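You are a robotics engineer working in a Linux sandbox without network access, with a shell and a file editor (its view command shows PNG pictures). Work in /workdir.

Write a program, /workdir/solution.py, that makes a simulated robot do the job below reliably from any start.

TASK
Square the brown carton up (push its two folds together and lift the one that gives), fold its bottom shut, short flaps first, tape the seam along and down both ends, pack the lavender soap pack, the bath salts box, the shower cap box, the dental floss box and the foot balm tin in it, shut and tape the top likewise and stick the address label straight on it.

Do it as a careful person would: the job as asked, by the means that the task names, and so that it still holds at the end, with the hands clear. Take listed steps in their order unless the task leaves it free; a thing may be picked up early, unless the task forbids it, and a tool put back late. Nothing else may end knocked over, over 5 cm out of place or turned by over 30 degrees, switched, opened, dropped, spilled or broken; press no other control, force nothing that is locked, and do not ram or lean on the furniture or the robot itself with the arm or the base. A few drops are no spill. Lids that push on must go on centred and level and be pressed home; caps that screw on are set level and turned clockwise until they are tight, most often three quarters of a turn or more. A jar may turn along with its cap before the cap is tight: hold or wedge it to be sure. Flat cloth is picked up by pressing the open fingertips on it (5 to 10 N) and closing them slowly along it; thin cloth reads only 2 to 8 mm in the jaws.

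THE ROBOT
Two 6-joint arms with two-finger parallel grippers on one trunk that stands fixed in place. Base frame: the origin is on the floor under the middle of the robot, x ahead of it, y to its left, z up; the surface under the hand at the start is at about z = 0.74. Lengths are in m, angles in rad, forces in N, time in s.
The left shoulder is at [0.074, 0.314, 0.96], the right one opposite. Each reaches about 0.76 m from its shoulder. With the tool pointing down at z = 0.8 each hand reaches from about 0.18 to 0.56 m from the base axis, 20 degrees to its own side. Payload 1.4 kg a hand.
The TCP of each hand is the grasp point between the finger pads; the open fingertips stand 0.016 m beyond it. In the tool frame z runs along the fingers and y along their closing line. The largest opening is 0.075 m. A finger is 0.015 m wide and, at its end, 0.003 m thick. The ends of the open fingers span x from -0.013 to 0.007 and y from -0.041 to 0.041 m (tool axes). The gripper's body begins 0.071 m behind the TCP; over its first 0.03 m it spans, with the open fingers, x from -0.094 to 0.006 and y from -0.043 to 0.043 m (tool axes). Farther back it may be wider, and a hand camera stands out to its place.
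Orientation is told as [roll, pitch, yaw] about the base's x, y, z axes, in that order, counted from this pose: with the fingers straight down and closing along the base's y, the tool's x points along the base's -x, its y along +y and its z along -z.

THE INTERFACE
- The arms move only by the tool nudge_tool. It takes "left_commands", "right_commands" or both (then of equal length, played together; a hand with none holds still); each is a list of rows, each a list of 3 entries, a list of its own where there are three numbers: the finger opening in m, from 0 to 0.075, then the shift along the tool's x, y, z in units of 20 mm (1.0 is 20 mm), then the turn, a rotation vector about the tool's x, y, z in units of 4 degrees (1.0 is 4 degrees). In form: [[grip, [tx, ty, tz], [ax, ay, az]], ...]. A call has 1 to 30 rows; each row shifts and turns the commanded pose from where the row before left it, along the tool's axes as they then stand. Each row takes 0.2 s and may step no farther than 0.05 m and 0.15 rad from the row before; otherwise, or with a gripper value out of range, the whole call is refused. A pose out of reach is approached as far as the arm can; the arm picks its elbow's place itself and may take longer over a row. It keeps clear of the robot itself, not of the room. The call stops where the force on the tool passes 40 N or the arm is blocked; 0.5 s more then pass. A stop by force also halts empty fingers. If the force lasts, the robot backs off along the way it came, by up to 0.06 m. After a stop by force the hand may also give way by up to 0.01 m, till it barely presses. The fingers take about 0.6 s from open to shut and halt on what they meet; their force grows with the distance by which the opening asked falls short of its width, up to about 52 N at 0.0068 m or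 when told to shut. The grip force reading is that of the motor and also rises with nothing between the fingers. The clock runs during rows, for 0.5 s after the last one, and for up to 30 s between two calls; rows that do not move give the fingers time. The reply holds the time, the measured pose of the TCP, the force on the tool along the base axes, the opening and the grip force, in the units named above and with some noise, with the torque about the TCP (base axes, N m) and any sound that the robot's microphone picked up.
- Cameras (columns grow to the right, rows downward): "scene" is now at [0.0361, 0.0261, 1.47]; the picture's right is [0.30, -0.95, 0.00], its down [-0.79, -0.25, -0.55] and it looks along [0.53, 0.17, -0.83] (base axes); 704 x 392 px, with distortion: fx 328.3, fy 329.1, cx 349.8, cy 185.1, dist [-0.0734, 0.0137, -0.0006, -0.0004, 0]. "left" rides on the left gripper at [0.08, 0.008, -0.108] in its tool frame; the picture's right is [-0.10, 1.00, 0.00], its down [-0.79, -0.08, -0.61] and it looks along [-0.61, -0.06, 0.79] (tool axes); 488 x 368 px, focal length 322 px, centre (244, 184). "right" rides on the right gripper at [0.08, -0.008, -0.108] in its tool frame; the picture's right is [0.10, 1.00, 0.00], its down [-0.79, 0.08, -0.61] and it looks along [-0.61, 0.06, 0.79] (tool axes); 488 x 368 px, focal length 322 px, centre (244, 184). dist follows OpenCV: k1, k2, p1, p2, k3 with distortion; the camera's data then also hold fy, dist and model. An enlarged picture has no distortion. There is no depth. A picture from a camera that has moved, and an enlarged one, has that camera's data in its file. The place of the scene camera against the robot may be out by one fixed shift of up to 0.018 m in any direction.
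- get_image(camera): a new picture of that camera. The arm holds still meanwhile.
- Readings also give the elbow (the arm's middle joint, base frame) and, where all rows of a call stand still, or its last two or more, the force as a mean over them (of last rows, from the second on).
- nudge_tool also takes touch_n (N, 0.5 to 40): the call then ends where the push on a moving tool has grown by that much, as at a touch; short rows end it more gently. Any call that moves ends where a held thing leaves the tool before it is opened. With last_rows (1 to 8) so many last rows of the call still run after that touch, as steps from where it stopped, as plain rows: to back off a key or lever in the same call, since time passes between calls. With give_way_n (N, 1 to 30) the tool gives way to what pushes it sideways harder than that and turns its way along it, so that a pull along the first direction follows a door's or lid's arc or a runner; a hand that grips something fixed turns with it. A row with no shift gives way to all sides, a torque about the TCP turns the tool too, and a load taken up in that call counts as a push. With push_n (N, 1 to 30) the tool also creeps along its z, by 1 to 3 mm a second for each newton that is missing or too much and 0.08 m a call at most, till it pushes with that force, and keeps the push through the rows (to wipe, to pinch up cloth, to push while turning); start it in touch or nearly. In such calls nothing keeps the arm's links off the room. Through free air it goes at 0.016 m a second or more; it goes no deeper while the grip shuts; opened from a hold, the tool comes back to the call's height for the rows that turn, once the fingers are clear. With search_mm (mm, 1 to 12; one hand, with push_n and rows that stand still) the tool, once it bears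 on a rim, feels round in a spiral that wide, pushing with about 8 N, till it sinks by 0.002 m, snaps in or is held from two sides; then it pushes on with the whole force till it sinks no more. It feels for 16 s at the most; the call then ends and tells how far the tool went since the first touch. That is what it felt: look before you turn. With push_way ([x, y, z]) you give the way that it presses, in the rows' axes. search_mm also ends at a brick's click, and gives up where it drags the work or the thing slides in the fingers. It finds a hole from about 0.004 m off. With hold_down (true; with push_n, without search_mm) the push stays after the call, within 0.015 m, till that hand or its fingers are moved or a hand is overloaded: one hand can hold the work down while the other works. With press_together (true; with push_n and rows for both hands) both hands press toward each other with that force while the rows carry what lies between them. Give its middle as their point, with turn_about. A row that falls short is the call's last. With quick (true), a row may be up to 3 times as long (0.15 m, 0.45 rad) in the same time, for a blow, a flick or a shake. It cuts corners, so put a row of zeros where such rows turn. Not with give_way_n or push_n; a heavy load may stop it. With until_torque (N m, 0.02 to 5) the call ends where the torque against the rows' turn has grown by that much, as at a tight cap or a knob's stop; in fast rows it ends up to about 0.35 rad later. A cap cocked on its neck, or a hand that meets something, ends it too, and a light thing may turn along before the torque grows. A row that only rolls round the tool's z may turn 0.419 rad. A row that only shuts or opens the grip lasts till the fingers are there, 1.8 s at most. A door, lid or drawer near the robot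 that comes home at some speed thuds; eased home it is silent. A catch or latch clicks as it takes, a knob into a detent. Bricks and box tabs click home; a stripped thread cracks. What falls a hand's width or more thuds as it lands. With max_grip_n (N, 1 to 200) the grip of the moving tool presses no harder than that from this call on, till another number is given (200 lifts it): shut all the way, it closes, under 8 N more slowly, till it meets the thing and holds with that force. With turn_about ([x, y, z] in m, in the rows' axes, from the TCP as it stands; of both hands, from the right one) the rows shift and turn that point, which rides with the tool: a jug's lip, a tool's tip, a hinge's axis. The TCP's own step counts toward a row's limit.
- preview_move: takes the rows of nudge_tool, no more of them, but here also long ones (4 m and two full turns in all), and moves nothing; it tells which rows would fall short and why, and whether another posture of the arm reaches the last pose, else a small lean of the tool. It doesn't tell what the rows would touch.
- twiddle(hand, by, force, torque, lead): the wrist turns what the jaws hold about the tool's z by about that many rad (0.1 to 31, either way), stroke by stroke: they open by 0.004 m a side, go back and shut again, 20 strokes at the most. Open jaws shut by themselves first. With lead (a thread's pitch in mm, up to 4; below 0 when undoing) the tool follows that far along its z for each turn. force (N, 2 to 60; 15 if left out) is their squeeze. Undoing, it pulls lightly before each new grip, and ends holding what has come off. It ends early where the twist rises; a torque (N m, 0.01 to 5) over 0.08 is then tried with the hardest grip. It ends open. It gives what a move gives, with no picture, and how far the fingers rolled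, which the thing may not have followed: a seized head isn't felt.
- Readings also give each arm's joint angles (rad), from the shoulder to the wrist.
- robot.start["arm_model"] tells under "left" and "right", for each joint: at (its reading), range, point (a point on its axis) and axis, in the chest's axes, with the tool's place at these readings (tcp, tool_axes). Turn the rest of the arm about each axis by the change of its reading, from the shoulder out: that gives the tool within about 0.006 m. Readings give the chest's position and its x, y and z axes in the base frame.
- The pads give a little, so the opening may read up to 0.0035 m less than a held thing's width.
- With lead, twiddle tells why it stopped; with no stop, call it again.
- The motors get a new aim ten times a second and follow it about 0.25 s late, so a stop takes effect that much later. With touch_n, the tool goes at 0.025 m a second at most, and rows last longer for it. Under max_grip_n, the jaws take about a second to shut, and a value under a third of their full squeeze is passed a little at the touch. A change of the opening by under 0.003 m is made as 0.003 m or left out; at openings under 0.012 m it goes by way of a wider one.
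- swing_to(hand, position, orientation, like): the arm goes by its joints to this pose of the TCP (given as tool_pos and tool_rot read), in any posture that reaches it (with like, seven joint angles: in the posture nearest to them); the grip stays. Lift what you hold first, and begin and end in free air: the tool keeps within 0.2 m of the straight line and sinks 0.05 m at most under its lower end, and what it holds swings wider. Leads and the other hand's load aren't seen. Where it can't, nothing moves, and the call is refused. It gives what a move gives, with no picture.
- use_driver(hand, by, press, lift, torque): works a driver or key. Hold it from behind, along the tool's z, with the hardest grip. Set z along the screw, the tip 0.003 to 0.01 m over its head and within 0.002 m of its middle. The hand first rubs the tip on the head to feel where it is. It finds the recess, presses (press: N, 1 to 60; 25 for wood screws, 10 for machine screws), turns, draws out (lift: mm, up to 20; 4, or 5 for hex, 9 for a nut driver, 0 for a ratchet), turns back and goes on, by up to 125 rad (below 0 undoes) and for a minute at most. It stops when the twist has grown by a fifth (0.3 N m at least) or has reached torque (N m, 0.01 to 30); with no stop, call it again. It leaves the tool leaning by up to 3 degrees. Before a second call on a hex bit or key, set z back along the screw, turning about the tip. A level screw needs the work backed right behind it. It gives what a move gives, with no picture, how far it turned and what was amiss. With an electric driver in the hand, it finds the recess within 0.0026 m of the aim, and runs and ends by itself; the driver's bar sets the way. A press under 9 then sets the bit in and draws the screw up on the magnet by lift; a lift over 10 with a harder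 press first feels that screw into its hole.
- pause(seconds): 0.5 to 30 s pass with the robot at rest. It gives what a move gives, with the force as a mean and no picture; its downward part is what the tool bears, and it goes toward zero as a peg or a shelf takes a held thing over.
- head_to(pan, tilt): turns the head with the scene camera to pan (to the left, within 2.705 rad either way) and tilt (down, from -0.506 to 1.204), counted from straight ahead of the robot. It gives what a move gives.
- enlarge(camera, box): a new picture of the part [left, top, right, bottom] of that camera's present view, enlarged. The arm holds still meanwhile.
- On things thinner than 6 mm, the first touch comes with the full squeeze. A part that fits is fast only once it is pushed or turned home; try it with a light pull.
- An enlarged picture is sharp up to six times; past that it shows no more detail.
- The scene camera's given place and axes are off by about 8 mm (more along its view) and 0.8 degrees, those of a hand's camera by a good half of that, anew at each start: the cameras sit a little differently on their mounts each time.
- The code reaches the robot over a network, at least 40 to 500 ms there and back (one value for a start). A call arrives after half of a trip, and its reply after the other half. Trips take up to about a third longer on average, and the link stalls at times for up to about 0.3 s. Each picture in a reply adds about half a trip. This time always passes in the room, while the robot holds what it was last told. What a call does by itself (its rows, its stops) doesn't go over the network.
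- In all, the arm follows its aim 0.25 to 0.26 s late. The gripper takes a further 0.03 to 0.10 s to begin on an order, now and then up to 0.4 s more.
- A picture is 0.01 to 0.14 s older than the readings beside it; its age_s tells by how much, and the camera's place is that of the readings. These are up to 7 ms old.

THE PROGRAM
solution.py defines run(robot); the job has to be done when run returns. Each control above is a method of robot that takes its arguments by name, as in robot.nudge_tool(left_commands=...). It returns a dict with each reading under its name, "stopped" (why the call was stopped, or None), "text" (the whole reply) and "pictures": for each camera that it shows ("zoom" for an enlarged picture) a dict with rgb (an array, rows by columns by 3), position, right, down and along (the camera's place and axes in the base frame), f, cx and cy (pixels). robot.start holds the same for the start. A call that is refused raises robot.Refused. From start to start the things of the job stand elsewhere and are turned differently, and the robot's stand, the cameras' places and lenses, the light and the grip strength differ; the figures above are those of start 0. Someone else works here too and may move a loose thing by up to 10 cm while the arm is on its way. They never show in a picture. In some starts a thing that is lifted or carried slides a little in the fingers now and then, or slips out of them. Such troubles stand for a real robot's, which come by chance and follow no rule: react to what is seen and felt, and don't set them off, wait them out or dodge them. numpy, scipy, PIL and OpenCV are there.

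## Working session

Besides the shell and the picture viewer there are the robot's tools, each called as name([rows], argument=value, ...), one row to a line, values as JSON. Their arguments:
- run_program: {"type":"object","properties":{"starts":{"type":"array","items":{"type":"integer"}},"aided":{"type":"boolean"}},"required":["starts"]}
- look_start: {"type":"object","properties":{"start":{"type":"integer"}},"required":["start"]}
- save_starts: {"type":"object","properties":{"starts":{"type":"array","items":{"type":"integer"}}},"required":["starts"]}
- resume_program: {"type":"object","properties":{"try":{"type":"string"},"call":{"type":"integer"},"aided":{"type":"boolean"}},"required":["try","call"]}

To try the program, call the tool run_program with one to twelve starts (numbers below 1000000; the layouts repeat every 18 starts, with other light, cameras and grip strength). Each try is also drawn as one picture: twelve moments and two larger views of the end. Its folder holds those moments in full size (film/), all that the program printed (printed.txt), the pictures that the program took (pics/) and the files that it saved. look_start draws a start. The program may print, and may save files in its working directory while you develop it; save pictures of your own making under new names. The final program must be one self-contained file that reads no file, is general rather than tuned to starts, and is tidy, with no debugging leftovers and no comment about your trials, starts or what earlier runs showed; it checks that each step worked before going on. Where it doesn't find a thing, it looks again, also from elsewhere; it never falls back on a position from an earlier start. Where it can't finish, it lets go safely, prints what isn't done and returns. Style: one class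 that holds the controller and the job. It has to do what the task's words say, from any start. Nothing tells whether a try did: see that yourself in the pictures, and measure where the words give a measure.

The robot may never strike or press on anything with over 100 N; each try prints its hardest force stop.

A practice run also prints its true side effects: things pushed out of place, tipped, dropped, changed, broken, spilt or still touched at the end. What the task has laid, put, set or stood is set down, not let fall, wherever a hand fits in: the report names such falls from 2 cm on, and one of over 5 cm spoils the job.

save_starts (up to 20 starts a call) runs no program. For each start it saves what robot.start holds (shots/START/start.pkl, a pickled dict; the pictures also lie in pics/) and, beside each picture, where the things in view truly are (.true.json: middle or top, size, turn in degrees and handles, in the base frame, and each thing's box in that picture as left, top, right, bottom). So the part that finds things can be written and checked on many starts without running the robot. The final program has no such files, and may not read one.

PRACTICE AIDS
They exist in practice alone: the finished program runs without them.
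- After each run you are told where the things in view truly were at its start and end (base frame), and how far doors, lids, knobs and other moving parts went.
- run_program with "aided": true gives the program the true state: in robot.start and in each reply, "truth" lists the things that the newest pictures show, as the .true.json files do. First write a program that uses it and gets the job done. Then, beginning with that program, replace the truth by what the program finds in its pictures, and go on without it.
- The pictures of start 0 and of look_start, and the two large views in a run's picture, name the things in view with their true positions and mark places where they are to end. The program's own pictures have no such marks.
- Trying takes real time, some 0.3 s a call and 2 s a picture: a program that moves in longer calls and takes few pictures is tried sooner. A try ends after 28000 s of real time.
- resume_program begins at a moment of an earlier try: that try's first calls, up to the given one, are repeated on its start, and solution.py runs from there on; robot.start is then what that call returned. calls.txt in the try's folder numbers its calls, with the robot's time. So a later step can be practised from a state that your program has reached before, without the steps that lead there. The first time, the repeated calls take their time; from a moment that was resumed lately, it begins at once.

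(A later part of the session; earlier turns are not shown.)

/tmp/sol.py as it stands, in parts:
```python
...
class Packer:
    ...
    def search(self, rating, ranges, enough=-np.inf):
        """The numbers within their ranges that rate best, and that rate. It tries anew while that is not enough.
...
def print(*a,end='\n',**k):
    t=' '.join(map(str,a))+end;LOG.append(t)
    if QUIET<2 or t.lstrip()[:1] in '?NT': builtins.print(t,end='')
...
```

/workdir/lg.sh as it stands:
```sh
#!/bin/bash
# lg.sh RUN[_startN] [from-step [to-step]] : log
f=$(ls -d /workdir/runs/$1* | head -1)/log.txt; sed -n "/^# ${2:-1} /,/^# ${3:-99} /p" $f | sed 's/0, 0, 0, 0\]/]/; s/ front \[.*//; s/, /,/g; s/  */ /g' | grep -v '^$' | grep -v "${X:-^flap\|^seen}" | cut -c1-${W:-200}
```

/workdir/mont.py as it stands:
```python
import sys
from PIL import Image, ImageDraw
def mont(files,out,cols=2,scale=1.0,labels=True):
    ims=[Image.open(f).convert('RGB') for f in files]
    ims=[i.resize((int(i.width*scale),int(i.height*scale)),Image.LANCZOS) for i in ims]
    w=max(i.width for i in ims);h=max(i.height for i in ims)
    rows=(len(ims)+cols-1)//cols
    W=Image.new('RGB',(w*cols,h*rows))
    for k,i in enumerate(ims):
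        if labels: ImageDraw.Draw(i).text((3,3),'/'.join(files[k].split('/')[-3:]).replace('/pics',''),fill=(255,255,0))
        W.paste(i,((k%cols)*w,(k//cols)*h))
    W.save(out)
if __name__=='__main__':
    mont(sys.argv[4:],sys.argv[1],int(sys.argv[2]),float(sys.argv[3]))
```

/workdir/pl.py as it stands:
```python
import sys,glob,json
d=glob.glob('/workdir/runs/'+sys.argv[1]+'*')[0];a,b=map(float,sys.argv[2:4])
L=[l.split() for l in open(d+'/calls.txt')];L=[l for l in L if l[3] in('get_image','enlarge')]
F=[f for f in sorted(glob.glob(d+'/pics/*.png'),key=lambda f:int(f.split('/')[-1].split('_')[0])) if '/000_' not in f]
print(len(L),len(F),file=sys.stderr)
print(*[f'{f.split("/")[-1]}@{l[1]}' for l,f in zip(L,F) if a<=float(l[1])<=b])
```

```bash
cd /workdir && python3 pl.py 125_start90 652 720; python3 pl.py 125_start94 600 900 | tr ' ' '\n' | tail -30 | tr '\n' ' '; grep "^# [78]" runs/125_start94/log.txt
```

```text
360_right.png@692.4 368_zoom.png@708.9
352_zoom.png@663.9 353_zoom.png@664.6 361_right.png@693.0 371_zoom.png@713.0 373_left.png@722.6 387_zoom.png@751.5 391_zoom.png@762.0 393_zoom.png@769.1 395_zoom.png@772.0 401_zoom.png@781.5 403_left.png@791.1 412_zoom.png@808.3 413_zoom.png@809.4 415_left.png@814.1 421_left.png@827.5 430_zoom.png@845.9 431_zoom.png@847.2 433_zoom.png@848.6 435_left.png@853.1 441_left.png@863.9 450_zoom.png@880.5 451_zoom.png@881.6 454_left.png@890.8 # 7 turning the carton over t=665 cpu=94
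# 8 packing the lavender soap pack t=753 cpu=11177 77
127 127
```

```bash
cd /workdir && python3 pl.py 125_start101 891 960; python3 mont.py v/a.png 2 1 runs/125_start90/pics/360_right.png runs/125_start94/pics/361_right.png runs/125_start90/pics/368_zoom.png runs/125_start94/pics/371_zoom.png
```

```text
435_right.png@919.4 444_zoom.png@940.4 450_zoom.png@953.4110 110
```

View /workdir/v/a.png

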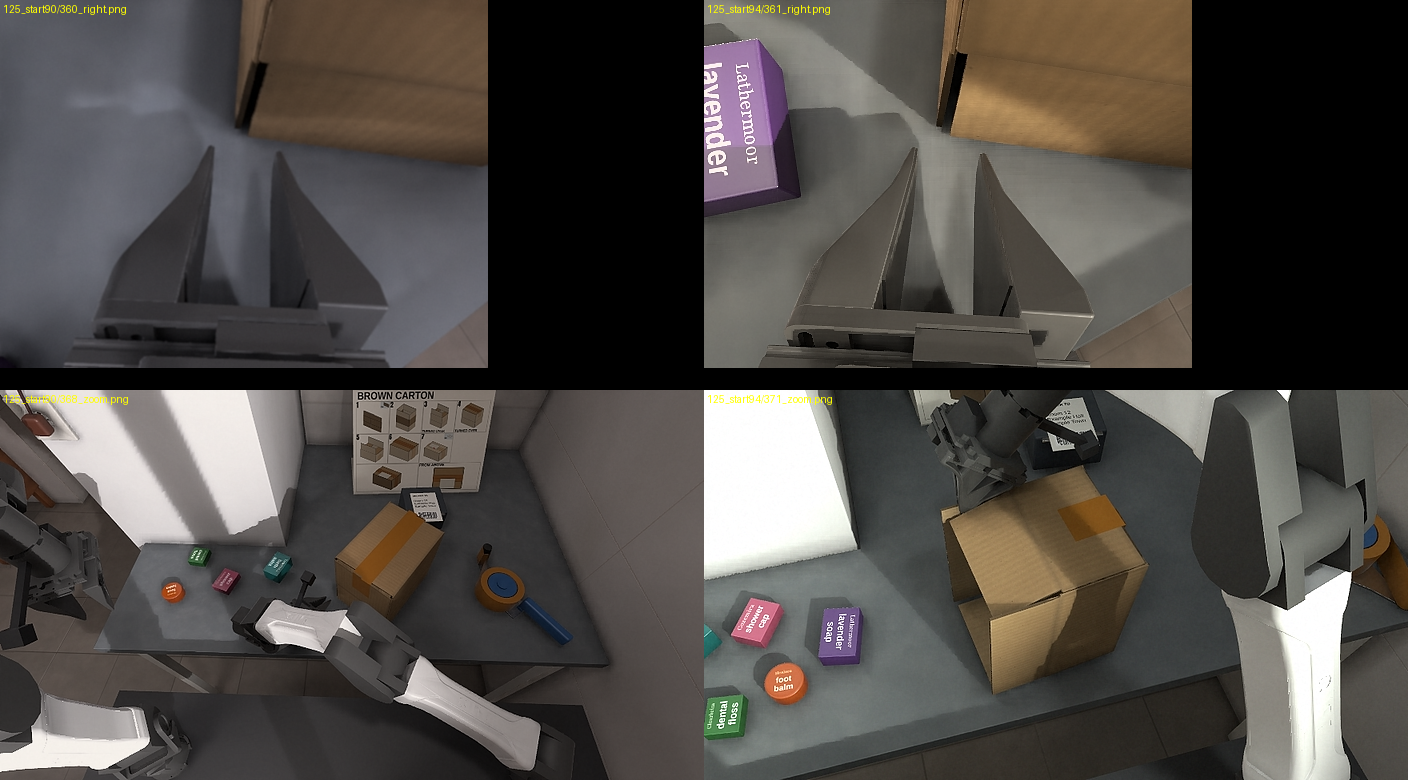

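```bash
cd /workdir && ls -d runs/12[1-4]*; for d in runs/123* runs/124*; do echo $d; grep -v '^!\|^MOVED' $d/printed.txt | cut -c1-250 | head -30; done; sed -n '/def steps/,/def follow/p' src/b_motion.py
```

```text
runs/121_start6
runs/122_start69
runs/123_start69
runs/124_start69
runs/123_start69
a l[-483,-240,-134]F[0,0,1]w40.3 r[3,442,-133]F[0,0,0]w59.8  
seen l[-515,-300,-133]F[0,0,1]w0.0 r[25,344,-134]F[0,0,0]w0.0 C[561,-30,866]y139t90 
?look again 0.0214047815331145
seen l[-512,-213,-133]F[0,0,1]w0.0 r[14,443,-134]F[0,0,0]w0.0 C[561,-30,866]y139t90 
b l[-512,-213,-133]F[0,0,1]w0.0 r[14,443,-134]F[0,0,0]w0.0 C[561,-30,866]y139t90 
sway l[-40,46,-58]F[-1,3,-12]w39.3 r[-134,84,93]F[0,0,0]w28.1 C[565,-27,866]y139t90 
flap l[-25,37,-59]F[0,-1,-13]w39.3 r[-85,82,95]F[2,0,0]w0.0 C[577,-5,866]y152t90 
flap l[-512,-206,-133]F[0,0,2]w40.0 r[-134,77,92]F[0,0,0]w12.0 C[571,-7,866]y150t90 
Traceback (most recent call last):
  File "solution.py", line 2883, in run
    s.turn_over()
    ~~~~~~~~~~~^^
  File "solution.py", line 2130, in turn_over
    holder = self.stand_on_end() if self.carton[2, 2] < -0.5 else None
             ~~~~~~~~~~~~~~~~~^^
  File "solution.py", line 2077, in stand_on_end
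    self.check_flap(hand)
    ~~~~~~~~~~~~~~~^^^^^^
  File "solution.py", line 1891, in check_flap
    raise Trouble('the flap is not between the fingers')
<run_path>.Trouble: the flap is not between the fingers
runs/124_start69
seen l[-485,-242,-134]F[0,0,1]w40.3 r[-2,442,-133]F[0,0,0]w59.8 C[545,-17,866]y143t90 
start {'back top flap': 1.5} [545, -17, 866] 143.0 l[-485,-242,-134]F[0,0,1] r[-2,442,-133]F[0,0,0]
~ [0, -1, 3, 0, -1, 0]held {'right top flap': 0.6, 'back top flap': 1.9} [545, -18, 866] 143.0 l[-50,53,-57]F[-1,0,-13] r[-132,76,93]F[1,-1,1]
sway 0 0 {'right top flap': 0.6, 'back top flap': 1.9} [545, -18, 866] 143.0 l[-50,53,-56]F[-1,0,-13] r[-132,73,89]F[1,0,1]
   in {'right top flap': 19.0, 'back top flap': 1.9} [545, -18, 866] 143.0 l[-51,53,-56]F[1,0,-13] r[-105,75,98]F[-4,-1,0]
sway -0.004 -1.5 {'right top flap': 6.1, 'back top flap': 2.4} [544, -18, 866] 143.0 l[-50,55,-57]F[-2,-2,-13] r[-135,77,93]F[0,0,0]
   in {'right top flap': 17.0, 'back top flap': 2.0} [545, -19, 866] 143.0 l[-51,55,-57]F[0,-2,-13] r[-106,74,100]F[-4,-1,0]
sway 0.004 1.5 {'right top flap': 6.1, 'back top flap': -0.5} [547, -16, 866] 143.0 l[-50,49,-56]F[-1,1,-12] r[-136,77,94]F[-1,0,0]
   in {'right top flap': 20.0, 'back top flap': -0.6} [547, -16, 866] 143.0 l[-51,49,-56]F[1,1,-13] r[-104,76,98]F[-4,-1,0]
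sway 0.008 2.0 {'right top flap': 7.2, 'back top flap': -1.1} [547, -15, 866] 143.0 l[-50,48,-56]F[-1,2,-12] r[-135,76,92]F[0,0,0]
   in {'right top flap': 20.1, 'back top flap': -1.6} [548, -15, 866] 143.0 l[-51,48,-56]F[0,2,-13] r[-104,76,98]F[-4,-1,0]
sway 0.012 3 {'right top flap': 11.6, 'back top flap': -1.7} [548, -15, 866] 143.0 l[-50,46,-56]F[-1,4,-12] r[-134,77,93]F[0,0,0]
   in {'right top flap': 20.9, 'back top flap': -3.0} [550, -8, 866] 144.0 l[-50,42,-56]F[1,3,-13] r[-102,77,98]F[-3,-1,0]
sway 0 0 {'right top flap': 8.1, 'back top flap': 0.2} [548, -12, 866] 145.0 l[-49,48,-57]F[-2,-1,-13] r[-136,77,94]F[-1,0,0]
   in {'right top flap': 20.0, 'back top flap': 0.3} [548, -12, 866] 145.0 l[-50,48,-57]F[1,-1,-13] r[-102,75,98]F[-3,-1,0]
off {'right top flap': 8.4, 'back top flap': 0.7} [547, -12, 866] 145.0 l[-49,47,-88]F[1,0,0] r[-134,76,92]F[0,-1,1]
    def steps(self, hand, poses, opening=None, push=None):
        q, margin = inverse(hand, np.array(poses))
        if margin.min() < -0.15:
            raise Trouble(f'the {hand} hand cannot reach that far')
        pushes = push if np.ndim(push) == 2 else [push] * len(q)
        return [(one, self.opening[hand] if opening is None else opening, push) for one, push in zip(q, pushes)]

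    def follow(self, hand, poses, opening=None, push=None, **options):
```

```bash
cd /workdir && W=200 X='^seen\|^!ripple' ./lg.sh 125_start102 6 7 | head -60
```

```text
# 6 taping the bottom t=432 cpu=54
!here [94.321 95.284 0.05 88.634 27.486 22.046 -0.047 23.937 -0.082 15.196 47.145 89.348] [-55]
!there [ 0.457 -0.135 146.856 90. 74.963 0.05 81.045 33.669 36.12 -0.045 46.227 -0.036 -58.478 54.121 111.474] [12]
!drag 1 [3] right 0 [ -0.08 1. -26. ] [446,-139,5540] [24]
!glance right [2,-1,1] [0,0,-1,0] [6,97]
MOVED brown carton [4,3,2,1,1] grip:802 take_flap:1878 drag:1944
flap l[470,95,135]F[0,0,1]w23.5 r[-83,-42,85]F[0,-1,0]w2.5 BBF=45.9 C[516,-3,868]y103t91 FBF=47.7 
MOVED brown carton [-3,-5,-4,-1,-1] grip:802 leave_flap:1890 drag:1949
!survey [440,-145,866] [138,87] [46,90,43,94,] [99]
!survey [441,-145,866] [138,87] [46,90,43,94,] [96]
!here [ 92.189 89.182 0.041 88.485 36.652 37.565 -0.08 32.081 -0.042 -54.85 53.291 96.918] [13]
!canturn [6]
found gun r [386,-544,-130] [-9,-8,-1] 31
!glance left [1,-1,-1] [-2,0,-2,0] [13,96]
!survey [440,-144,866] [138,87] [90,90,90,93,] [99]
shut l[91,2,50]F[2,0,19]w34.4 r[-207,300,-44]F[0,0,-1]w21.8 C[491,-85,866]y139t90 
!open [(15616,14),(1465,0)]
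[ 148 -2 -1 t 2 0 5 T 140 1 2 a -1 1 g 0 0 ]!offset [1,-1,-1] [20,83]
[ 148 0 -12 t 3 1 5 T 140 3 -8 a -1 2 g -1 -1 ][ 150 0 -19 t 4 2 7 T 141 4 -16 a -1 1 g 0 -1 ][ 148 2 -30 t 3 3 6 T 141 5 -27 a -1 1 g 0 -1 ][ 146 1 -42 t 3 3 6 T 138 4 -40 a -1 1 g 0 -1 ][ 144 0 -50 
[ 29 -1 8 t -10 0 0 T 23 2 12 a -2 0 g 0 0 ][ 18 -2 8 t -9 1 0 T 11 0 12 a -1 1 g 0 0 rip][ 6 -2 9 t -8 2 0 T 1 -1 13 a -2 1 g 0 0 rip][ -4 -1 9 t -7 3 0 T -9 1 13 a -1 0 g 0 0 ][ -14 -2 9 t -6 3 0 T 
[ -120 1 -56 t 1 4 1 T -129 4 -56 a -1 -1 g 1 0 ][ -120 1 -56 t 1 3 0 T -130 4 -57 a -1 -1 g 1 0 ][ -121 0 -56 t 1 3 0 T -128 4 -57 a -1 -1 g 1 0 ][ -124 -1 -60 t 1 3 -1 T -131 2 -60 a -1 0 g 0 0 ][ -
MOVED brown carton [56,-23,11,-11,-5] travel:973 park:1388 tape:2401
MOVED brown carton [-135,-100,-5,-61,91] travel:973 lay:2164 tape:2402
!survey [427,-167,866] [155,91] [90,90,90,93,] [42]
!survey [427,-167,866] [156,91] [90,90,90,93,] [43]
?look again 0.031292730785520986
!survey [442,-210,866] [67,86] [90,90,90,93,] [72]
!survey [442,-210,866] [67,86] [90,90,90,93,] [73]
!taped [10,10,9,9,10,10,10,10,10,10,10,10,10,10,10,10,10,10,10,10,10]
!tail [6,9,9,9,9,9,9,9,2,7,10,11,8,9,10,10]
? step 6 the tape does not cover the seam tape:2405
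!survey [442,-209,866] [67,86] [90,90,90,93,] [71]
!survey [442,-209,866] [67,86] [90,90,90,93,] [72]
!here [ 91.974 91.177 0.025 89.561 29.036 36.593 -0.08 48. -0.057 24.371 20. 181.102] [-114]
? step 6 there is no room to work on the carton tape:2385 arrange:1826 demand:888
!survey [442,-210,866] [67,86] [90,90,90,93,] [71]
!survey [442,-209,866] [67,86] [90,90,90,93,] [70]
?look again 0.05497299803860404
!survey [442,-210,866] [67,86] [90,90,90,93,] [73]
!survey [442,-210,866] [67,86] [90,90,90,93,] [73]
!here [ 92.007 91.548 0.022 90. 36.824 34.595 -0.08 48. -0.07 27.756 20. 175.647] [-114]
? step 6 there is no room to work on the carton tape:2385 arrange:1826 demand:888
!survey [442,-209,866] [67,86] [90,90,90,93,] [71]
!survey [442,-209,866] [67,86] [90,90,90,93,] [72]
!here [ 91.993 91.05 0.032 90. 24.192 29.894 -0.08 48. -0.059 29.745 20. 174.866] [-114]
? step 6 there is no room to work on the carton tape:2385 arrange:1826 demand:888
!survey [442,-209,866] [67,86] [90,90,90,93,] [69]
!survey [442,-209,866] [67,86] [90,90,90,93,] [69]
?look again 0.05114858048224188
!survey [442,-210,866] [67,86] [90,90,90,93,] [73]
!survey [442,-210,866] [67,86] [90,90,90,93,] [73]
!here [ 91.881 90.846 0.011 90. 35.263 34.897 -0.08 48. -0.045 27.029 20. 170.303] [-114]
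? step 6 there is no room to work on the carton tape:2385 arrange:1826 demand:888
!survey [442,-209,866] [67,86] [90,90,90,93,] [71]
!survey [442,-209,866] [67,86] [90,90,90,93,] [71]
!here [ 91.682 90.615 -0. 90. 34.027 36.82 -0.08 48. -0.061 26.318 20.161 178.764] [-114]
? step 6 there is no room to work on the carton tape:2385 arrange:1826 demand:888
!survey [442,-210,866] [67,86] [90,90,90,93,] [70]
!survey [442,-209,866] [67,86] [90,90,90,93,] [69]
?look again 0.05304408980708399
```

```bash
cd /workdir && cat src/f_tape.py
```

```text
    # ---------------------------------------------------------------- carrying things

    def take(self, hand, name, grasp, opening):
        """Comes down on a thing that lies on the table, grips it and lifts it."""
        self.travel(hand, lifted(self.things[name] @ grasp, HOVER), opening)
        if not self.still_there(name, hand):
            raise Trouble(f'the {name} has been moved')
        goal = self.things[name] @ grasp
        self.follow(hand, lifted(goal, HOVER * vec(1, 0.8, 0.6, 0.4, 0.22, 0.1, 0.03, 0)))
        self.grip(hand, 0, max_grip_n=GOODS_GRIP if name in GOODS else 200)
        self.carried[hand] = name, grasp, max(self.state[hand + '_grip_width'], 0.017)
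        self.check_grip(hand)
        self.homes.setdefault(name, self.things[name])
        del self.room[name]
        self.held[hand] = balls_of(grasp, self.sizes.get(name))
        self.load[hand] = np.r_[Z, 0, 0, 0] if name in GOODS else np.r_[3.4 * Z, apply(inv(grasp), (0.02, 0, 0.028))]
        self.move(hand, raised(goal, 0.08), 0.015)
        self.check_grip(hand)

    def holding(self, hand):
        name, _, width = self.carried[hand]
        return width - (0.012 if name in GOODS else 0.002) < self.state[hand + '_grip_width'] < (0.072 if name in GOODS else 0.026)

    def check_grip(self, hand):
        if not self.holding(hand):
            raise Trouble(f'the {self.carried[hand][0]} is not between the fingers')

    def release(self, hand, opening):
        self.grip(hand, opening)
        self.carried[hand] = self.held[hand] = self.load[hand] = None

    def lay(self, hand, spot):
        """Sets what the hand carries down on the table."""
        name, grasp, _ = self.carried[hand]
        self.travel(hand, raised(spot @ grasp, 0.05))
        self.move(hand, raised(spot @ grasp, 0.002), 0.01)
        self.load[hand] = None
        self.move(hand, spot @ grasp)
        self.check_grip(hand)
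        self.release(hand, min(self.state[hand + '_grip_width'] + 0.038, OPEN))
        self.put(name, spot)
        self.move(hand, raised(spot @ grasp, 0.08))

    # ---------------------------------------------------------------- the tape gun

    def carrying_rate(self, spot, along, tilt):
        ways = joined(*(around(T @ carrying(along, tilt)) for T in (self.things['gun'], spot)))
        room = self.rate('right', ways, ('tips', 'gun'), opening=0.06, other=False)
        return np.minimum(room, 0.018) - (0.1 * np.abs(along + 0.062) + 1e-4 * np.abs(tilt - 20))[:, 0]

    def move_gun(self, spot):
        """Takes the gun to another place on the table and makes sure that it lies there."""
        choice, rate = self.search(lambda *choice: self.carrying_rate(spot, *choice), CARRYING_RANGES)
        print('!carry', np.round(choice, 3), r1([rate]))
        self.take('right', 'gun', carrying(*choice), 0.06)
        self.lay('right', spot)
        self.park('right')
        change = inv(spot) @ self.find('gun')
        if np.linalg.norm(place(change)) > 0.025 or abs(yaw_of(change)) > 12:
            raise Trouble('the tape gun does not lie where it should')

    def taking_rate(self, spot):
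        return self.rate('right', around(spot @ TAPING), ('tips', 'gun'), opening=0.06, other=False)

    def turning_place(self):
        """A free place where the gun can be laid down with the one grasp and taken with the other."""
        carton, = placed(self.carton, [self.hull()])

        def rating(x, y, yaw, *choice):
            spot = flat_pose(x, y, yaw)
            points = apply(spot, GUN_BALLS[:, :3])
            gaps = np.min([self.free_space(points, ('gun',)), self.on_table(points).min((-1, -2)),
                           block_distance(carton, points).min((-1, -2))], 0)
            room = np.minimum(self.taking_rate(spot), gaps - 0.02)
            return np.minimum(room, 0.018) + self.carrying_rate(spot, *choice) - 0.05 * points[..., 1].max((-1, -2))

        choice, rate = self.search(rating, [(0.25, 0.65), (-0.7, -0.25), (-130, 130)] + CARRYING_RANGES, 0.05)
        print('!park', np.round(choice, 3), r1([rate]))
        return flat_pose(*choice[:3])

    def taping_poses(self, carton, press_x, press_tilt, hold_x, azimuth, tilt, spin):
        """The seam, and where the left hand first presses the flaps shut and later holds the carton down."""
        seam = seam_of(carton)
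        return seam, pressing(seam, press_x, 0, 0, press_tilt), pressing(seam, hold_x, 0.052, azimuth, tilt, spin)

    def taping_rate(self, shunned, carton, first, second, change_x, third, fourth, last, *left):
        seam, press, hold = self.taping_poses(carton, *left)
        box = [block((-0.1135, -0.0785, -0.2), (0.1135, 0.0785, 0), seam)]
        keys = [(0.15, -TAIL, first)] * 2 + [(ROLLED, 0.02, first), (0.105, 0.012, second), (change_x, 0.012, third),
                                             (-0.1135, 0.012, fourth), (-ROLLED, -LAST_TAIL, last),
                                             (-ROLLED - 0.015, -LAST_TAIL, CUTTING)]
        gun = gun_at(seam, *glide(keys, (1, 1, 1, 2, 3, 1, 2))) @ TAPING
        presses, holds = raised(press, vec(0, 0.08)), joined(hold, lifted(hold))
        options = dict(ignore=('gun',), opening=HANDLE_WIDTH, held=balls_of(TAPING))
        holding = inverse('left', holds)[0]
        room = np.min([self.rate('left', joined(presses, holds), ('tips', 'gun'), -SHUTTING * Z, opening=0.05,
                                 other=False, more=box),
                       self.rate('right', gun[:, :5], other=inverse('left', press)[0], **options),
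                       self.rate('right', gun[:, 4:5], other=holding[:, 1:], **options),
                       self.rate('right', gun[:, 4:], other=holding[:, :1], **options),
                       self.rate('right', gun[:, 7:9], push=roller_push(seam, vec(-2, ALONG_WALL), vec(-ALONG_TOP, -2)), other=False,
                                 **options)], 0)
        along = vec(0, -6, -3, 0, 0, 0, 0, -2, 6, 6, 0)
        pushes = roller_push(seam, along, vec(0, 0, -6, -8, -8, -8, -8, -8, -2, 0, 0))
        for left_pose, force, part in ((press, SHUTTING, slice(5)), (hold, HOLD_DOWN, slice(4, None))):
            gap = commanded_gap(left_pose, counter_push(seam, along[part], force), gun[:, part], pushes[..., part, :])
            room = np.minimum(room, gap - 0.018)
        if not self.packed:
            corners = [self.corner_rate('right', carton @ spun(Y, 180), wall, end) for wall in (FRONT, BACK) for end in (-1, 1)]
            room = np.minimum(room, np.max(corners, 0) + 0.004)
        awkward = 0.2 * np.maximum(0.43 - carton[..., 0, 3], 0) + 5e-4 * np.maximum(np.abs(wrap(yaw_of(carton) + 47, 180)) - 18, 0)
        for other in shunned:
            away = np.linalg.norm(place(carton - other), axis=-1) + 0.005 * np.abs(wrap(yaw_of(carton) - yaw_of(other), 180))
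            awkward = awkward + 0.2 * np.maximum(0.1 - away, 0)
        return np.minimum(room, 0.016) - (awkward + 3e-5 * (left[1] + left[4] + np.abs(first - 92))
                                          + 1e-5 * (np.abs(first - second) + np.abs(second - third)))[:, 0]

    def roller(self, seam):
        return apply(inv(seam) @ self.tool('right') @ inv(TAPING), ROLLER)

    def roll(self, seam, point, pitch, push, steered):
        """Takes the roller on to a point in the seam's frame with a push, which the left hand helps the carton to bear.

        The roller is steered across the seam and in the given further ways.
        """
        start, goal = self.rolling[:7], np.r_[point, push, pitch]
        stages = int(np.ceil(max(*np.abs(goal - start) / np.r_[[0.012] * 3, [1.5] * 3, 7], 1)))
        gains = 0.4 * Y + 0.6 * np.abs(steered)
        for stage in range(1, stages + 1):
            miss = np.clip(self.rolling[:3] - self.roller(seam), -0.012, 0.012)
            trim = self.rolling[7:] * np.where(gains + (np.abs(push) < 2), 1, 0.75) + gains * miss
            aim = np.r_[start + (goal - start) * stage / stages, np.clip(trim, -TRIMS, TRIMS)]
            values, self.rolling = np.linspace(self.rolling, aim, 4)[1:], aim
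            poses = gun_at(seam @ pose(values[:, :3] + values[:, 7:]), 0, 0, values[:, 6]) @ TAPING
            steps = {'right': self.steps('right', poses, 0, roller_push(seam, values[:, 3], values[:, 5]))}
            if self.bearing:
                steps['left'] = self.steps('left', [self.aimed('left')] * 3, push=counter_push(seam, values[:, 3], self.bearing))
            self.play(steps)
            self.sounds += [(sound, *self.roller(seam)[::2]) for sound in ('rip', 'snap') if sound in self.state['text']]
            self.rollrep(seam)

    def roller_offset(self, seam):
        """How far the roller lies beside the seam. The left hand's camera sees both between its fingers."""
        picture, shares = self.hand_picture('left'), np.linspace(0, 1, 40) ** 1.5
        _, saturation, brightness = colours(picture['rgb'])

        def pixels(near, far):
            return project(picture, apply(seam, vec(-0.08 + 0.19 * shares, near + (far - near) * shares, 0)))

        def darkness(*ends):
            left, middle, right = (sample(brightness, pixels(*ends) + (gap, 0)) for gap in (-4, 0, 4))
            return np.clip(np.minimum(left, right) - middle, 0, 0.25).mean(-1)

        nears, fars = (part.reshape(-1, 1) for part in np.meshgrid(np.arange(-0.008, 0.008, 0.0005), np.arange(-0.02, 0.02, 0.0005)))
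        best = darkness(nears, fars).argmax()
        card = np.median([sample(saturation, pixels(nears[best, None], fars[best]) + (gap, 0)) for gap in (-8, 8)])
        across = np.arange(-0.07, 0.04, 0.001)
        band = project(picture, apply(seam, vec(0.138, fars[best] + across, np.linspace(0.002, 0.016, 10)[:, None])))
        edges = np.correlate((sample(saturation, band) > 1.6 * card).mean(0), np.repeat([-1, 1], 10) / 10, 'same')
        offset = across[10 + edges[10:-10].argmax()] + TAPE_WIDTH / 2
        print('!offset', r1([offset, nears[best, 0], fars[best, 0]]), r1([darkness(nears[best, None], fars[best])[0], edges[10:-10].max()], 100))
        return offset if darkness(nears[best, None], fars[best]) > 0.05 and edges[10:-10].max() > 0.25 else 0.0

    def line_up(self, seam, pitch):
        """Brings the roller to the seam's far end. Gives the line that the hand follows to keep it on the seam."""
        self.travel('right', gun_at(seam, 0.15, 0, pitch) @ TAPING)
        self.scene_picture()
        self.rolling, self.sounds, shift = np.r_[0.15, 0, 0, 0, 0, 0, pitch, 0, 0, 0], [], 0.0
        for _ in range(3):
            self.check_grip('right')
            self.roll(seam, (0.15, -shift, 0), pitch, 0 * X, X + Z)
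            error = self.roller_offset(seam) - self.roller(seam)[1]
            change, shift = error - shift, error
            if abs(shift) > 0.018 + 0.005 * self.failures:
                raise Trouble('the tape gun has shifted in the fingers')
            if abs(change) < 0.006:
                break
        self.rolling[1] += shift
        return seam @ moved(0, -shift, 0)

    def steer_from(self, point):
        """Takes a point as the one to which the roller is steered, without changing the command."""
        self.rolling[7:] += self.rolling[:3] - point
        self.rolling[:3] = point

    def roll_up(self, seam, pitch):
        """Rolls gently up the end wall till the roller sinks in at its edge, and lifts it over so that it cannot jump."""
        level = self.roller(seam)[0]
        for _ in range(16):
            x, _, z = self.roller(seam)
            if x < level - 0.003:
                self.steer_from(vec(x, 0, z))
                break
            self.roll(seam, self.rolling[:3] + 0.003 * Z, pitch, -GENTLY * X, Z)
        else:
            raise Trouble('the tape gun does not get up the wall')
        if x > level - 0.018:
            self.rolling[7] = 0
            self.roll(seam, (x, 0, z), pitch, 0 * X, Z)
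            for x in (x, level - 0.019, level - 0.019):
                self.roll(seam, (x, 0, z + 0.008), pitch, 0 * X, X + Z)
        self.roll(seam, (x, 0, ROLLER_RADIUS), pitch, -ALONG_TOP * Z, X)

    def roll_down(self, seam, pitch):
        """Rolls gently along the top till the roller has dropped round its end."""
        level = self.roller(seam)[2]
        for _ in range(20):
            sunk = level - self.roller(seam)[2]
            if sunk > 0.018:
                return self.steer_from(vec(-ROLLED, 0, level - sunk))
            step = -0.004 * X if sunk < 0.005 else vec(-0.002, 0, -0.003)
            self.roll(seam, self.rolling[:3] + step, pitch, 1.2 * X * (sunk > 0.011) - GENTLY * Z, X * (sunk < 0.005))
        raise Trouble('the tape gun does not get round the corner')

    def flap_left_open(self):
        """Tells whether the left hand's camera sees card where a long flap would be if it stood upright."""
        picture = self.hand_picture('left')
        beside = picture['clear'] * (cv2.dilate(silhouette(picture, self.panels()), np.ones((31, 31))) == 0)
        areas = [beside * (silhouette(picture, [flap]) > 0) for flap in placed(self.carton, carton_panels(90.0)[4:8:2])]
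        print('!open', [(int(area.sum()), round(100 * (picture['card'] * area).sum() / (area.sum() + 500))) for area in areas])
        return any((picture['card'] * area).sum() > 0.27 * (area.sum() + 500) for area in areas)

    def press_shut(self, left):
        """Presses both long flaps down, each with one fingertip of the left hand, and keeps them so."""
        for _ in range(3):
            self.travel('left', raised(self.taping_poses(self.carton, *left)[1], 0.08), OPEN)
            self.glance('left')
            press, rest = self.taping_poses(self.carton, *left)[1], self.flaps[UPPER, ::2].copy()
            if rest.min() < LEAST_CREASE:
                break
            hover = pose(0.048 * Z - self.carton[:3, 1] * FLAP / 2 * np.diff(np.sin(rest * DEG))) @ press
            self.move('left', hover, 0.01)
            self.play({'left': [self.steps('left', [between(hover, press, k)], OPEN - 0.041 * k,
                                           -Z * min(SHUTTING, 2 + 26 * k))[0] for k in np.linspace(0, 1, 14)]})
            self.flaps[UPPER, ::2] = 90
            share, = self.survey([self.scene_picture(place(self.carton), 0.22)], (0.008, 0.008, 0), (0, 0, 3))
            self.rep('shut',0)
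            shut = share > 0.7 and self.state['left_grip_width'] < 0.0365 and (rest.min() > 48 or not self.flap_left_open())
            self.flaps[UPPER, ::2] = rest.clip(52)
            if shut:
                return
            print('?press', share)
            self.follow('left', raised(self.aimed('left'), np.linspace(0, 0.09, 12)))
            self.look_over(8)
        raise Trouble('the long flaps do not go down together')

    def tape(self):
        """Shuts the long flaps and runs one strip of tape up the one end, along the seam and down the other."""
        for wall in (FRONT, BACK):
            if self.flaps[UPPER, wall] < LEAST_CREASE + 2:
                self.crease(wall)
        if self.taking_rate(self.things['gun']) < 0:
            self.move_gun(self.turning_place())
        shunned = []
        while True:
            first, second, change_x, third, fourth, last, *left = self.arrange(partial(self.taping_rate, shunned), TAPING_RANGES, 0.005)
            if self.packed or len(shunned) > 2 or self.can_turn():
                break
            shunned.append(self.carton)
        self.park('left')
        self.take('right', 'gun', TAPING, 0.06)
        self.press_shut(left)
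        seam, _, hold = self.taping_poses(self.carton, *left)
        seam = self.line_up(seam, first)
        try:
            self.bearing = SHUTTING
            self.run_tape(seam, hold, second, change_x, third, fourth, last)
        finally:
            self.lift_gun(seam)
            self.bearing = 0
        self.ease_off('left')
        self.park('left')
        self.lay('right', self.things['gun'])
        self.look_over()
        if not (self.is_shut() and self.taped()):
            raise Trouble('the tape does not cover the seam')

    def taped(self):
        """Tells whether the tape was heard to run unbroken, and the whole seam is more deeply coloured than bare card."""
        seam = seam_of(self.carton)
        picture = self.scene_picture(place(seam), 0.16)
        points = vec(np.linspace(-0.1, 0.1, 21)[:, None], vec(-0.01, 0.01, -0.05, 0.05), 0)
        saturation = sample(colours(picture['rgb'])[1], project(picture, apply(seam, points)))
        print('!taped', r1(saturation[:, :2].min(1) / np.median(saturation[:, 2:]), 10))
        print('!tail', r1(sample(colours(picture['rgb'])[1], project(picture, apply(seam, vec(-.1135, vec(0, .05), -np.arange(.01, .08, .01)[:, None])))).T / np.median(saturation[:, 2:]), 10))
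        tails = {np.sign(x) for sound, x, z in self.sounds if sound == 'rip' and z < -0.03}
        return ((saturation[:, :2] > 1.3 * np.median(saturation[:, 2:])).all() and len(tails) == 2
                and not any(sound == 'snap' and z > -0.03 for sound, x, z in self.sounds))

    def run_tape(self, seam, hold, second, change_x, third, fourth, last):
        first, top, end = self.rolling[6], ROLLER_RADIUS * Z, vec(-ROLLED, 0, -LAST_TAIL)
        self.roll(seam, (0.145, 0, -TAIL), first, 0 * X, X + Z)
        self.roll(seam, (ROLLED + 0.002, 0, -TAIL), first, 0 * X, X + Z)
        self.roll(seam, (ROLLED, 0, -TAIL), first, -ALONG_WALL * X, Z)
        self.roll(seam, (ROLLED, 0, -0.018), first, -ALONG_WALL * X, Z)
        if not self.sounds:
            raise Trouble('the tape does not take on the wall')
        self.roll(seam, (ROLLED, 0, -0.012), first, -GENTLY * X, Z)
        self.roll_up(seam, first)
        self.roll(seam, top + 0.08 * X, second, -ALONG_TOP * Z, X)
        self.roll(seam, top + change_x * X, third, -ALONG_TOP * Z, X)
        self.flaps[UPPER, ::2], self.bearing = 90, 0
        self.ease_off('left')
        self.travel('left', lifted(hold), HOLD_OPENING)
        self.press_on('left', hold)
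        self.bearing = HOLD_DOWN
        self.rep('hold',0)
        self.roll(seam, top - 0.08 * X, fourth, -ALONG_TOP * Z, X)
        self.roll(seam, top - 0.094 * X, fourth, -GENTLY * Z, X)
        self.roll_down(seam, fourth)
        self.roll(seam, self.rolling[:3] - 0.012 * Z, fourth, ALONG_WALL * X, Z)
        self.roll(seam, end, last, ALONG_WALL * X, Z)
        for pitch in np.arange(last + 6, CUTTING, 5):
            self.roll(seam, end, pitch, ALONG_WALL * X, Z)
            if 'snap' in self.state['text']:
                break
        self.rep('cut',0)

    def lift_gun(self, seam):
        """Takes the roller off the carton, from wherever it has got to."""
        if not self.holding('right'):
            return
        (x, _, z), pitch = self.rolling[:3], self.rolling[6]
        self.roll(seam, (x, 0, z), pitch, 0 * X, Z)
        self.roll(seam, (x + 0.024 * np.sign(x), 0, z) if z < 0.008 else (x, 0, z + 0.02), pitch, 0 * X, Z)
        self.move('right', raised(self.aimed('right'), min(0.05 - z, 0.1)), 0.012)
```

```bash
cd /workdir && for s in 102 93; do echo == $s; sed -n '/^# 6 /,/^? step/p' runs/125_start$s/log.txt | sed 's/, /,/g; s/  */ /g' | grep -A12 '^!open' | tr -d '\n' | sed 's/\]\[/]\n[/g; s/MOVED/\nMOVED/g; s/!/\n!/g' | tail -22 | cut -c1-170; echo; done
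```

```text
== 102
[ -124 -3 -12 t -4 3 0 T -132 0 -12 a 0 2 g 0 0 ]
[ -123 -3 -13 t 7 4 21 T -131 -2 -13 a 0 2 g 0 0 ]
[ -121 -4 -13 t 5 5 20 T -130 0 -13 a 0 1 g 1 1 ]
[ -120 -2 -14 t 4 7 17 T -129 2 -13 a 0 1 g 1 1 rip]
[ -119 1 -15 t 3 7 13 T -129 5 -14 a -1 0 g 1 0 ]
[ -119 1 -30 t 2 7 8 T -129 5 -29 a -1 0 g 1 0 rip]
[ -120 1 -43 t 2 7 5 T -130 4 -42 a -1 0 g 1 0 rip]
[ -121 3 -54 t 1 6 4 T -129 6 -54 a -1 0 g 1 0 ]
[ -121 1 -56 t 1 5 2 T -130 6 -56 a 0 0 g 1 0 ]
[ -120 2 -56 t 1 4 1 T -130 4 -56 a -1 0 g 0 0 snap]cut l[42,-52,65]F[-4,0,12]w39.2 r[215,-23,150]F[7,0,1]w21.8 C[491,-86,866]y139t90 [ -120 1 -56 t 1 4 1 T -129 4 -56 a 
[ -120 1 -56 t 1 3 0 T -130 4 -57 a -1 -1 g 1 0 ]
[ -121 0 -56 t 1 3 0 T -128 4 -57 a -1 -1 g 1 0 ]
[ -124 -1 -60 t 1 3 -1 T -131 2 -60 a -1 0 g 0 0 ]
[ -136 -4 -64 t 1 3 1 T -141 -1 -63 a 0 1 g 0 1 ]
[ -148 1 -57 t 1 5 5 T -155 4 -58 a 0 0 g 1 0 ]
MOVED brown carton [4,16,23,0,4] ease_off:2002 tape:2400
MOVED brown carton [56,-23,11,-11,-5] travel:973 park:1388 tape:2401
MOVED brown carton [-135,-100,-5,-61,91] travel:973 lay:2164 tape:2402
!survey [427,-167,866] [155,91] [90,90,90,93,0,0,0,0] [42] front [457,-96,866]
!ripple 9(2) 92(4) -39(3) 42(5)
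!survey [427,-167,866] [156,91] [90,90,90,93,0,0,0,0] [43] front [457,-96,866]
!ripple 8(2) 92(4) -39(3) 42(4)seen l[400,-465,135]F[0,0,1]w40.3 r[60,304,133]F[0,0,-1]w59.9 C[417,-193,895]y67t180 ?look again 0.031292730785520986

== 93
[ -121 -4 -10 t 5 4 20 T -131 -1 -12 a 1 1 g 2 0 ]
[ -120 -4 -11 t 4 6 19 T -130 0 -14 a 1 1 g 2 0 ]
[ -120 -4 -11 t 3 7 18 T -130 1 -14 a 0 1 g 2 0 ]
[ -119 -1 -12 t 2 9 14 T -131 1 -15 a -1 1 g 2 0 rip]
[ -121 5 -21 t 2 9 10 T -130 9 -23 a 1 0 g 2 0 rip]
[ -121 5 -34 t 1 7 5 T -130 9 -37 a 1 0 g 2 0 ]
[ -121 2 -45 t 1 5 2 T -129 5 -46 a 1 0 g 2 0 rip]
[ -121 1 -58 t 1 4 0 T -128 5 -59 a 1 0 g 2 0 ]
[ -120 -2 -57 t 0 4 1 T -130 2 -61 a 0 0 g 2 0 ]
[ -119 0 -58 t 0 5 1 T -128 3 -62 a 0 0 g 2 0 ]
[ -119 2 -57 t 0 5 1 T -132 2 -61 a -1 0 g 1 -1 snap]cut l[41,-51,62]F[-4,1,12]w38.9 r[206,-20,153]F[7,1,0]w22.0 C[521,-39,866]y146t90 [ -120 2 -57 t 0 4 1 T -130 3 -61 a
[ -120 1 -58 t 0 4 1 T -132 3 -62 a 0 0 g 1 -1 ]
[ -121 0 -59 t 0 3 2 T -131 1 -63 a -1 0 g 1 0 ]
[ -125 -1 -61 t 0 3 3 T -133 -3 -64 a -1 1 g 0 0 ]
[ -138 -3 -62 t 0 4 5 T -147 -3 -65 a 0 1 g 1 0 ]
[ -151 -1 -57 t 0 5 8 T -160 -2 -62 a 0 1 g 0 0 ]
MOVED brown carton [1,20,18,1,7] ease_off:2002 tape:2400
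MOVED brown carton [39,16,12,-2,-6] travel:973 park:1388 tape:2401
!survey [460,-119,866] [141,87] [90,93,90,93,0,0,0,0] [6] front [511,-62,866]
!ripple 67(4) 83(4) 58(5) 62(3)
!survey [458,-124,866] [142,87] [90,93,90,93,0,0,0,0] [4] front [507,-65,866]
!ripple 69(4) -36(4) 62(5) 75(3)seen l[497,-304,134]F[0,0,-1]w40.0 r[-14,361,134]F[0,0,-1]w59.9 C[563,-2,896]y145t89 ?look again 0.021687342322123482
```

```bash
cd /workdir && cat > /tmp/h.py <<'E'
import glob,re,numpy as np
for d in sorted(glob.glob('runs/1[012]*')):
    try: L=open(d+'/log.txt').read().split('\n')
    except: continue
    here=None;rows=[]
    for i,l in enumerate(L):
        m=re.search(r'!here \[([^\]]*)\]',l)
        if m and len(m.group(1).split())==12: here=[float(x) for x in m.group(1).split()]
        if 'cut l[' in l and here:
            z=re.search(r'cut l\[([^\]]*)\]',l).group(1)
            mv=[x for x in L[i:i+5] if 'MOVED brown carton' in x and 'ease_off' in x]
            az,t,sp=here[-3:]
            print(d[5:],'tilt %.0f spin %.0f blade %.0f'%(t,sp,np.degrees(np.arcsin(abs(np.sin(np.radians(t))*np.sin(np.radians(sp)))))),z,re.search(r'\[[^\]]*\]',mv[0][mv[0].index('MOVED'):]).group(0) if mv else '')
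E
python3 /tmp/h.py | sort -k7,7n | awk '{print}' | tail -75 | cut -c1-90 | column -c 200
```

```text
bash: column: command not found
```

```bash
cd /workdir && python3 /tmp/h.py | sort -k7,7n > /tmp/h.txt; wc -l /tmp/h.txt; awk '{b=int($7/5)*5; n[b]++; if(NF>8) c[b]++} END{for(b in n) print b,n[b],c[b]+0}' /tmp/h.txt | sort -n; awk 'NF>8' /tmp/h.txt; grep -c . /tmp/h.txt; tail -22 /tmp/h.txt
```

```text
102 /tmp/h.txt
0 5 0
5 3 0
10 3 0
15 4 0
25 7 0
30 6 0
35 13 0
40 5 0
45 19 5
50 34 4
55 3 0
102_start12 tilt 48 spin 106 blade 46 39,-53,64 [1, 4, 0, 3, 0]
102_start13 tilt 49 spin 104 blade 47 39,-54,63 [1, 2, -1, 4, 1]
117_start66 tilt 49 spin 105 blade 47 42,-51,64 [0, 7, 0, 2, 0]
125_start93 tilt 52 spin 108 blade 48 41,-51,62 [1, 20, 18, 1, 7]
117_start14 tilt 52 spin 107 blade 49 48,-52,61 [2, 4, -2, 3, 0]
117_start13 tilt 52 spin 103 blade 50 41,-51,63 [-2, 8, -1, 3, 0]
102_start8 tilt 52 spin 98 blade 52 41,-51,64 [-2, 7, -1, 0, 2]
110_start40 tilt 55 spin 76 blade 53 40,-51,63 [-2, 6, 0, 1, 0]
125_start102 tilt 53 spin 97 blade 53 42,-52,65 [4, 16, 23, 0, 4]
102
102_start10 tilt 53 spin 89 blade 53 40,-51,60 
102_start12 tilt 54 spin 99 blade 53 -46,53,65 
110_start39 tilt 53 spin 95 blade 53 39,-51,64 
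110_start39 tilt 54 spin 98 blade 53 -38,52,65 
110_start40 tilt 55 spin 76 blade 53 40,-51,63 [-2, 6, 0, 1, 0]
110_start41 tilt 55 spin 102 blade 53 57,-53,63 
117_start41 tilt 53 spin 95 blade 53 43,-52,61 
117_start66 tilt 54 spin 99 blade 53 -41,53,66 
120_start71 tilt 54 spin 97 blade 53 46,-52,63 
120_start75 tilt 54 spin 100 blade 53 -38,53,64 
125_start102 tilt 53 spin 97 blade 53 42,-52,65 [4, 16, 23, 0, 4]
125_start103 tilt 54 spin 98 blade 53 -10,-52,65 
125_start104 tilt 53 spin 93 blade 53 42,-52,62 
125_start91 tilt 54 spin 98 blade 53 -48,53,65 
102_start11 tilt 54 spin 83 blade 54 -83,54,66 
110_start40 tilt 54 spin 84 blade 54 -38,53,63 
120_start67 tilt 54 spin 89 blade 54 -47,53,66 
120_start69 tilt 55 spin 84 blade 54 37,-52,62 
120_start70 tilt 54 spin 95 blade 54 -43,52,65 
102_start8 tilt 55 spin 95 blade 55 -45,52,65 
120_start77 tilt 55 spin 89 blade 55 -44,51,63 
125_start94 tilt 55 spin 84 blade 55 -39,52,62 
```

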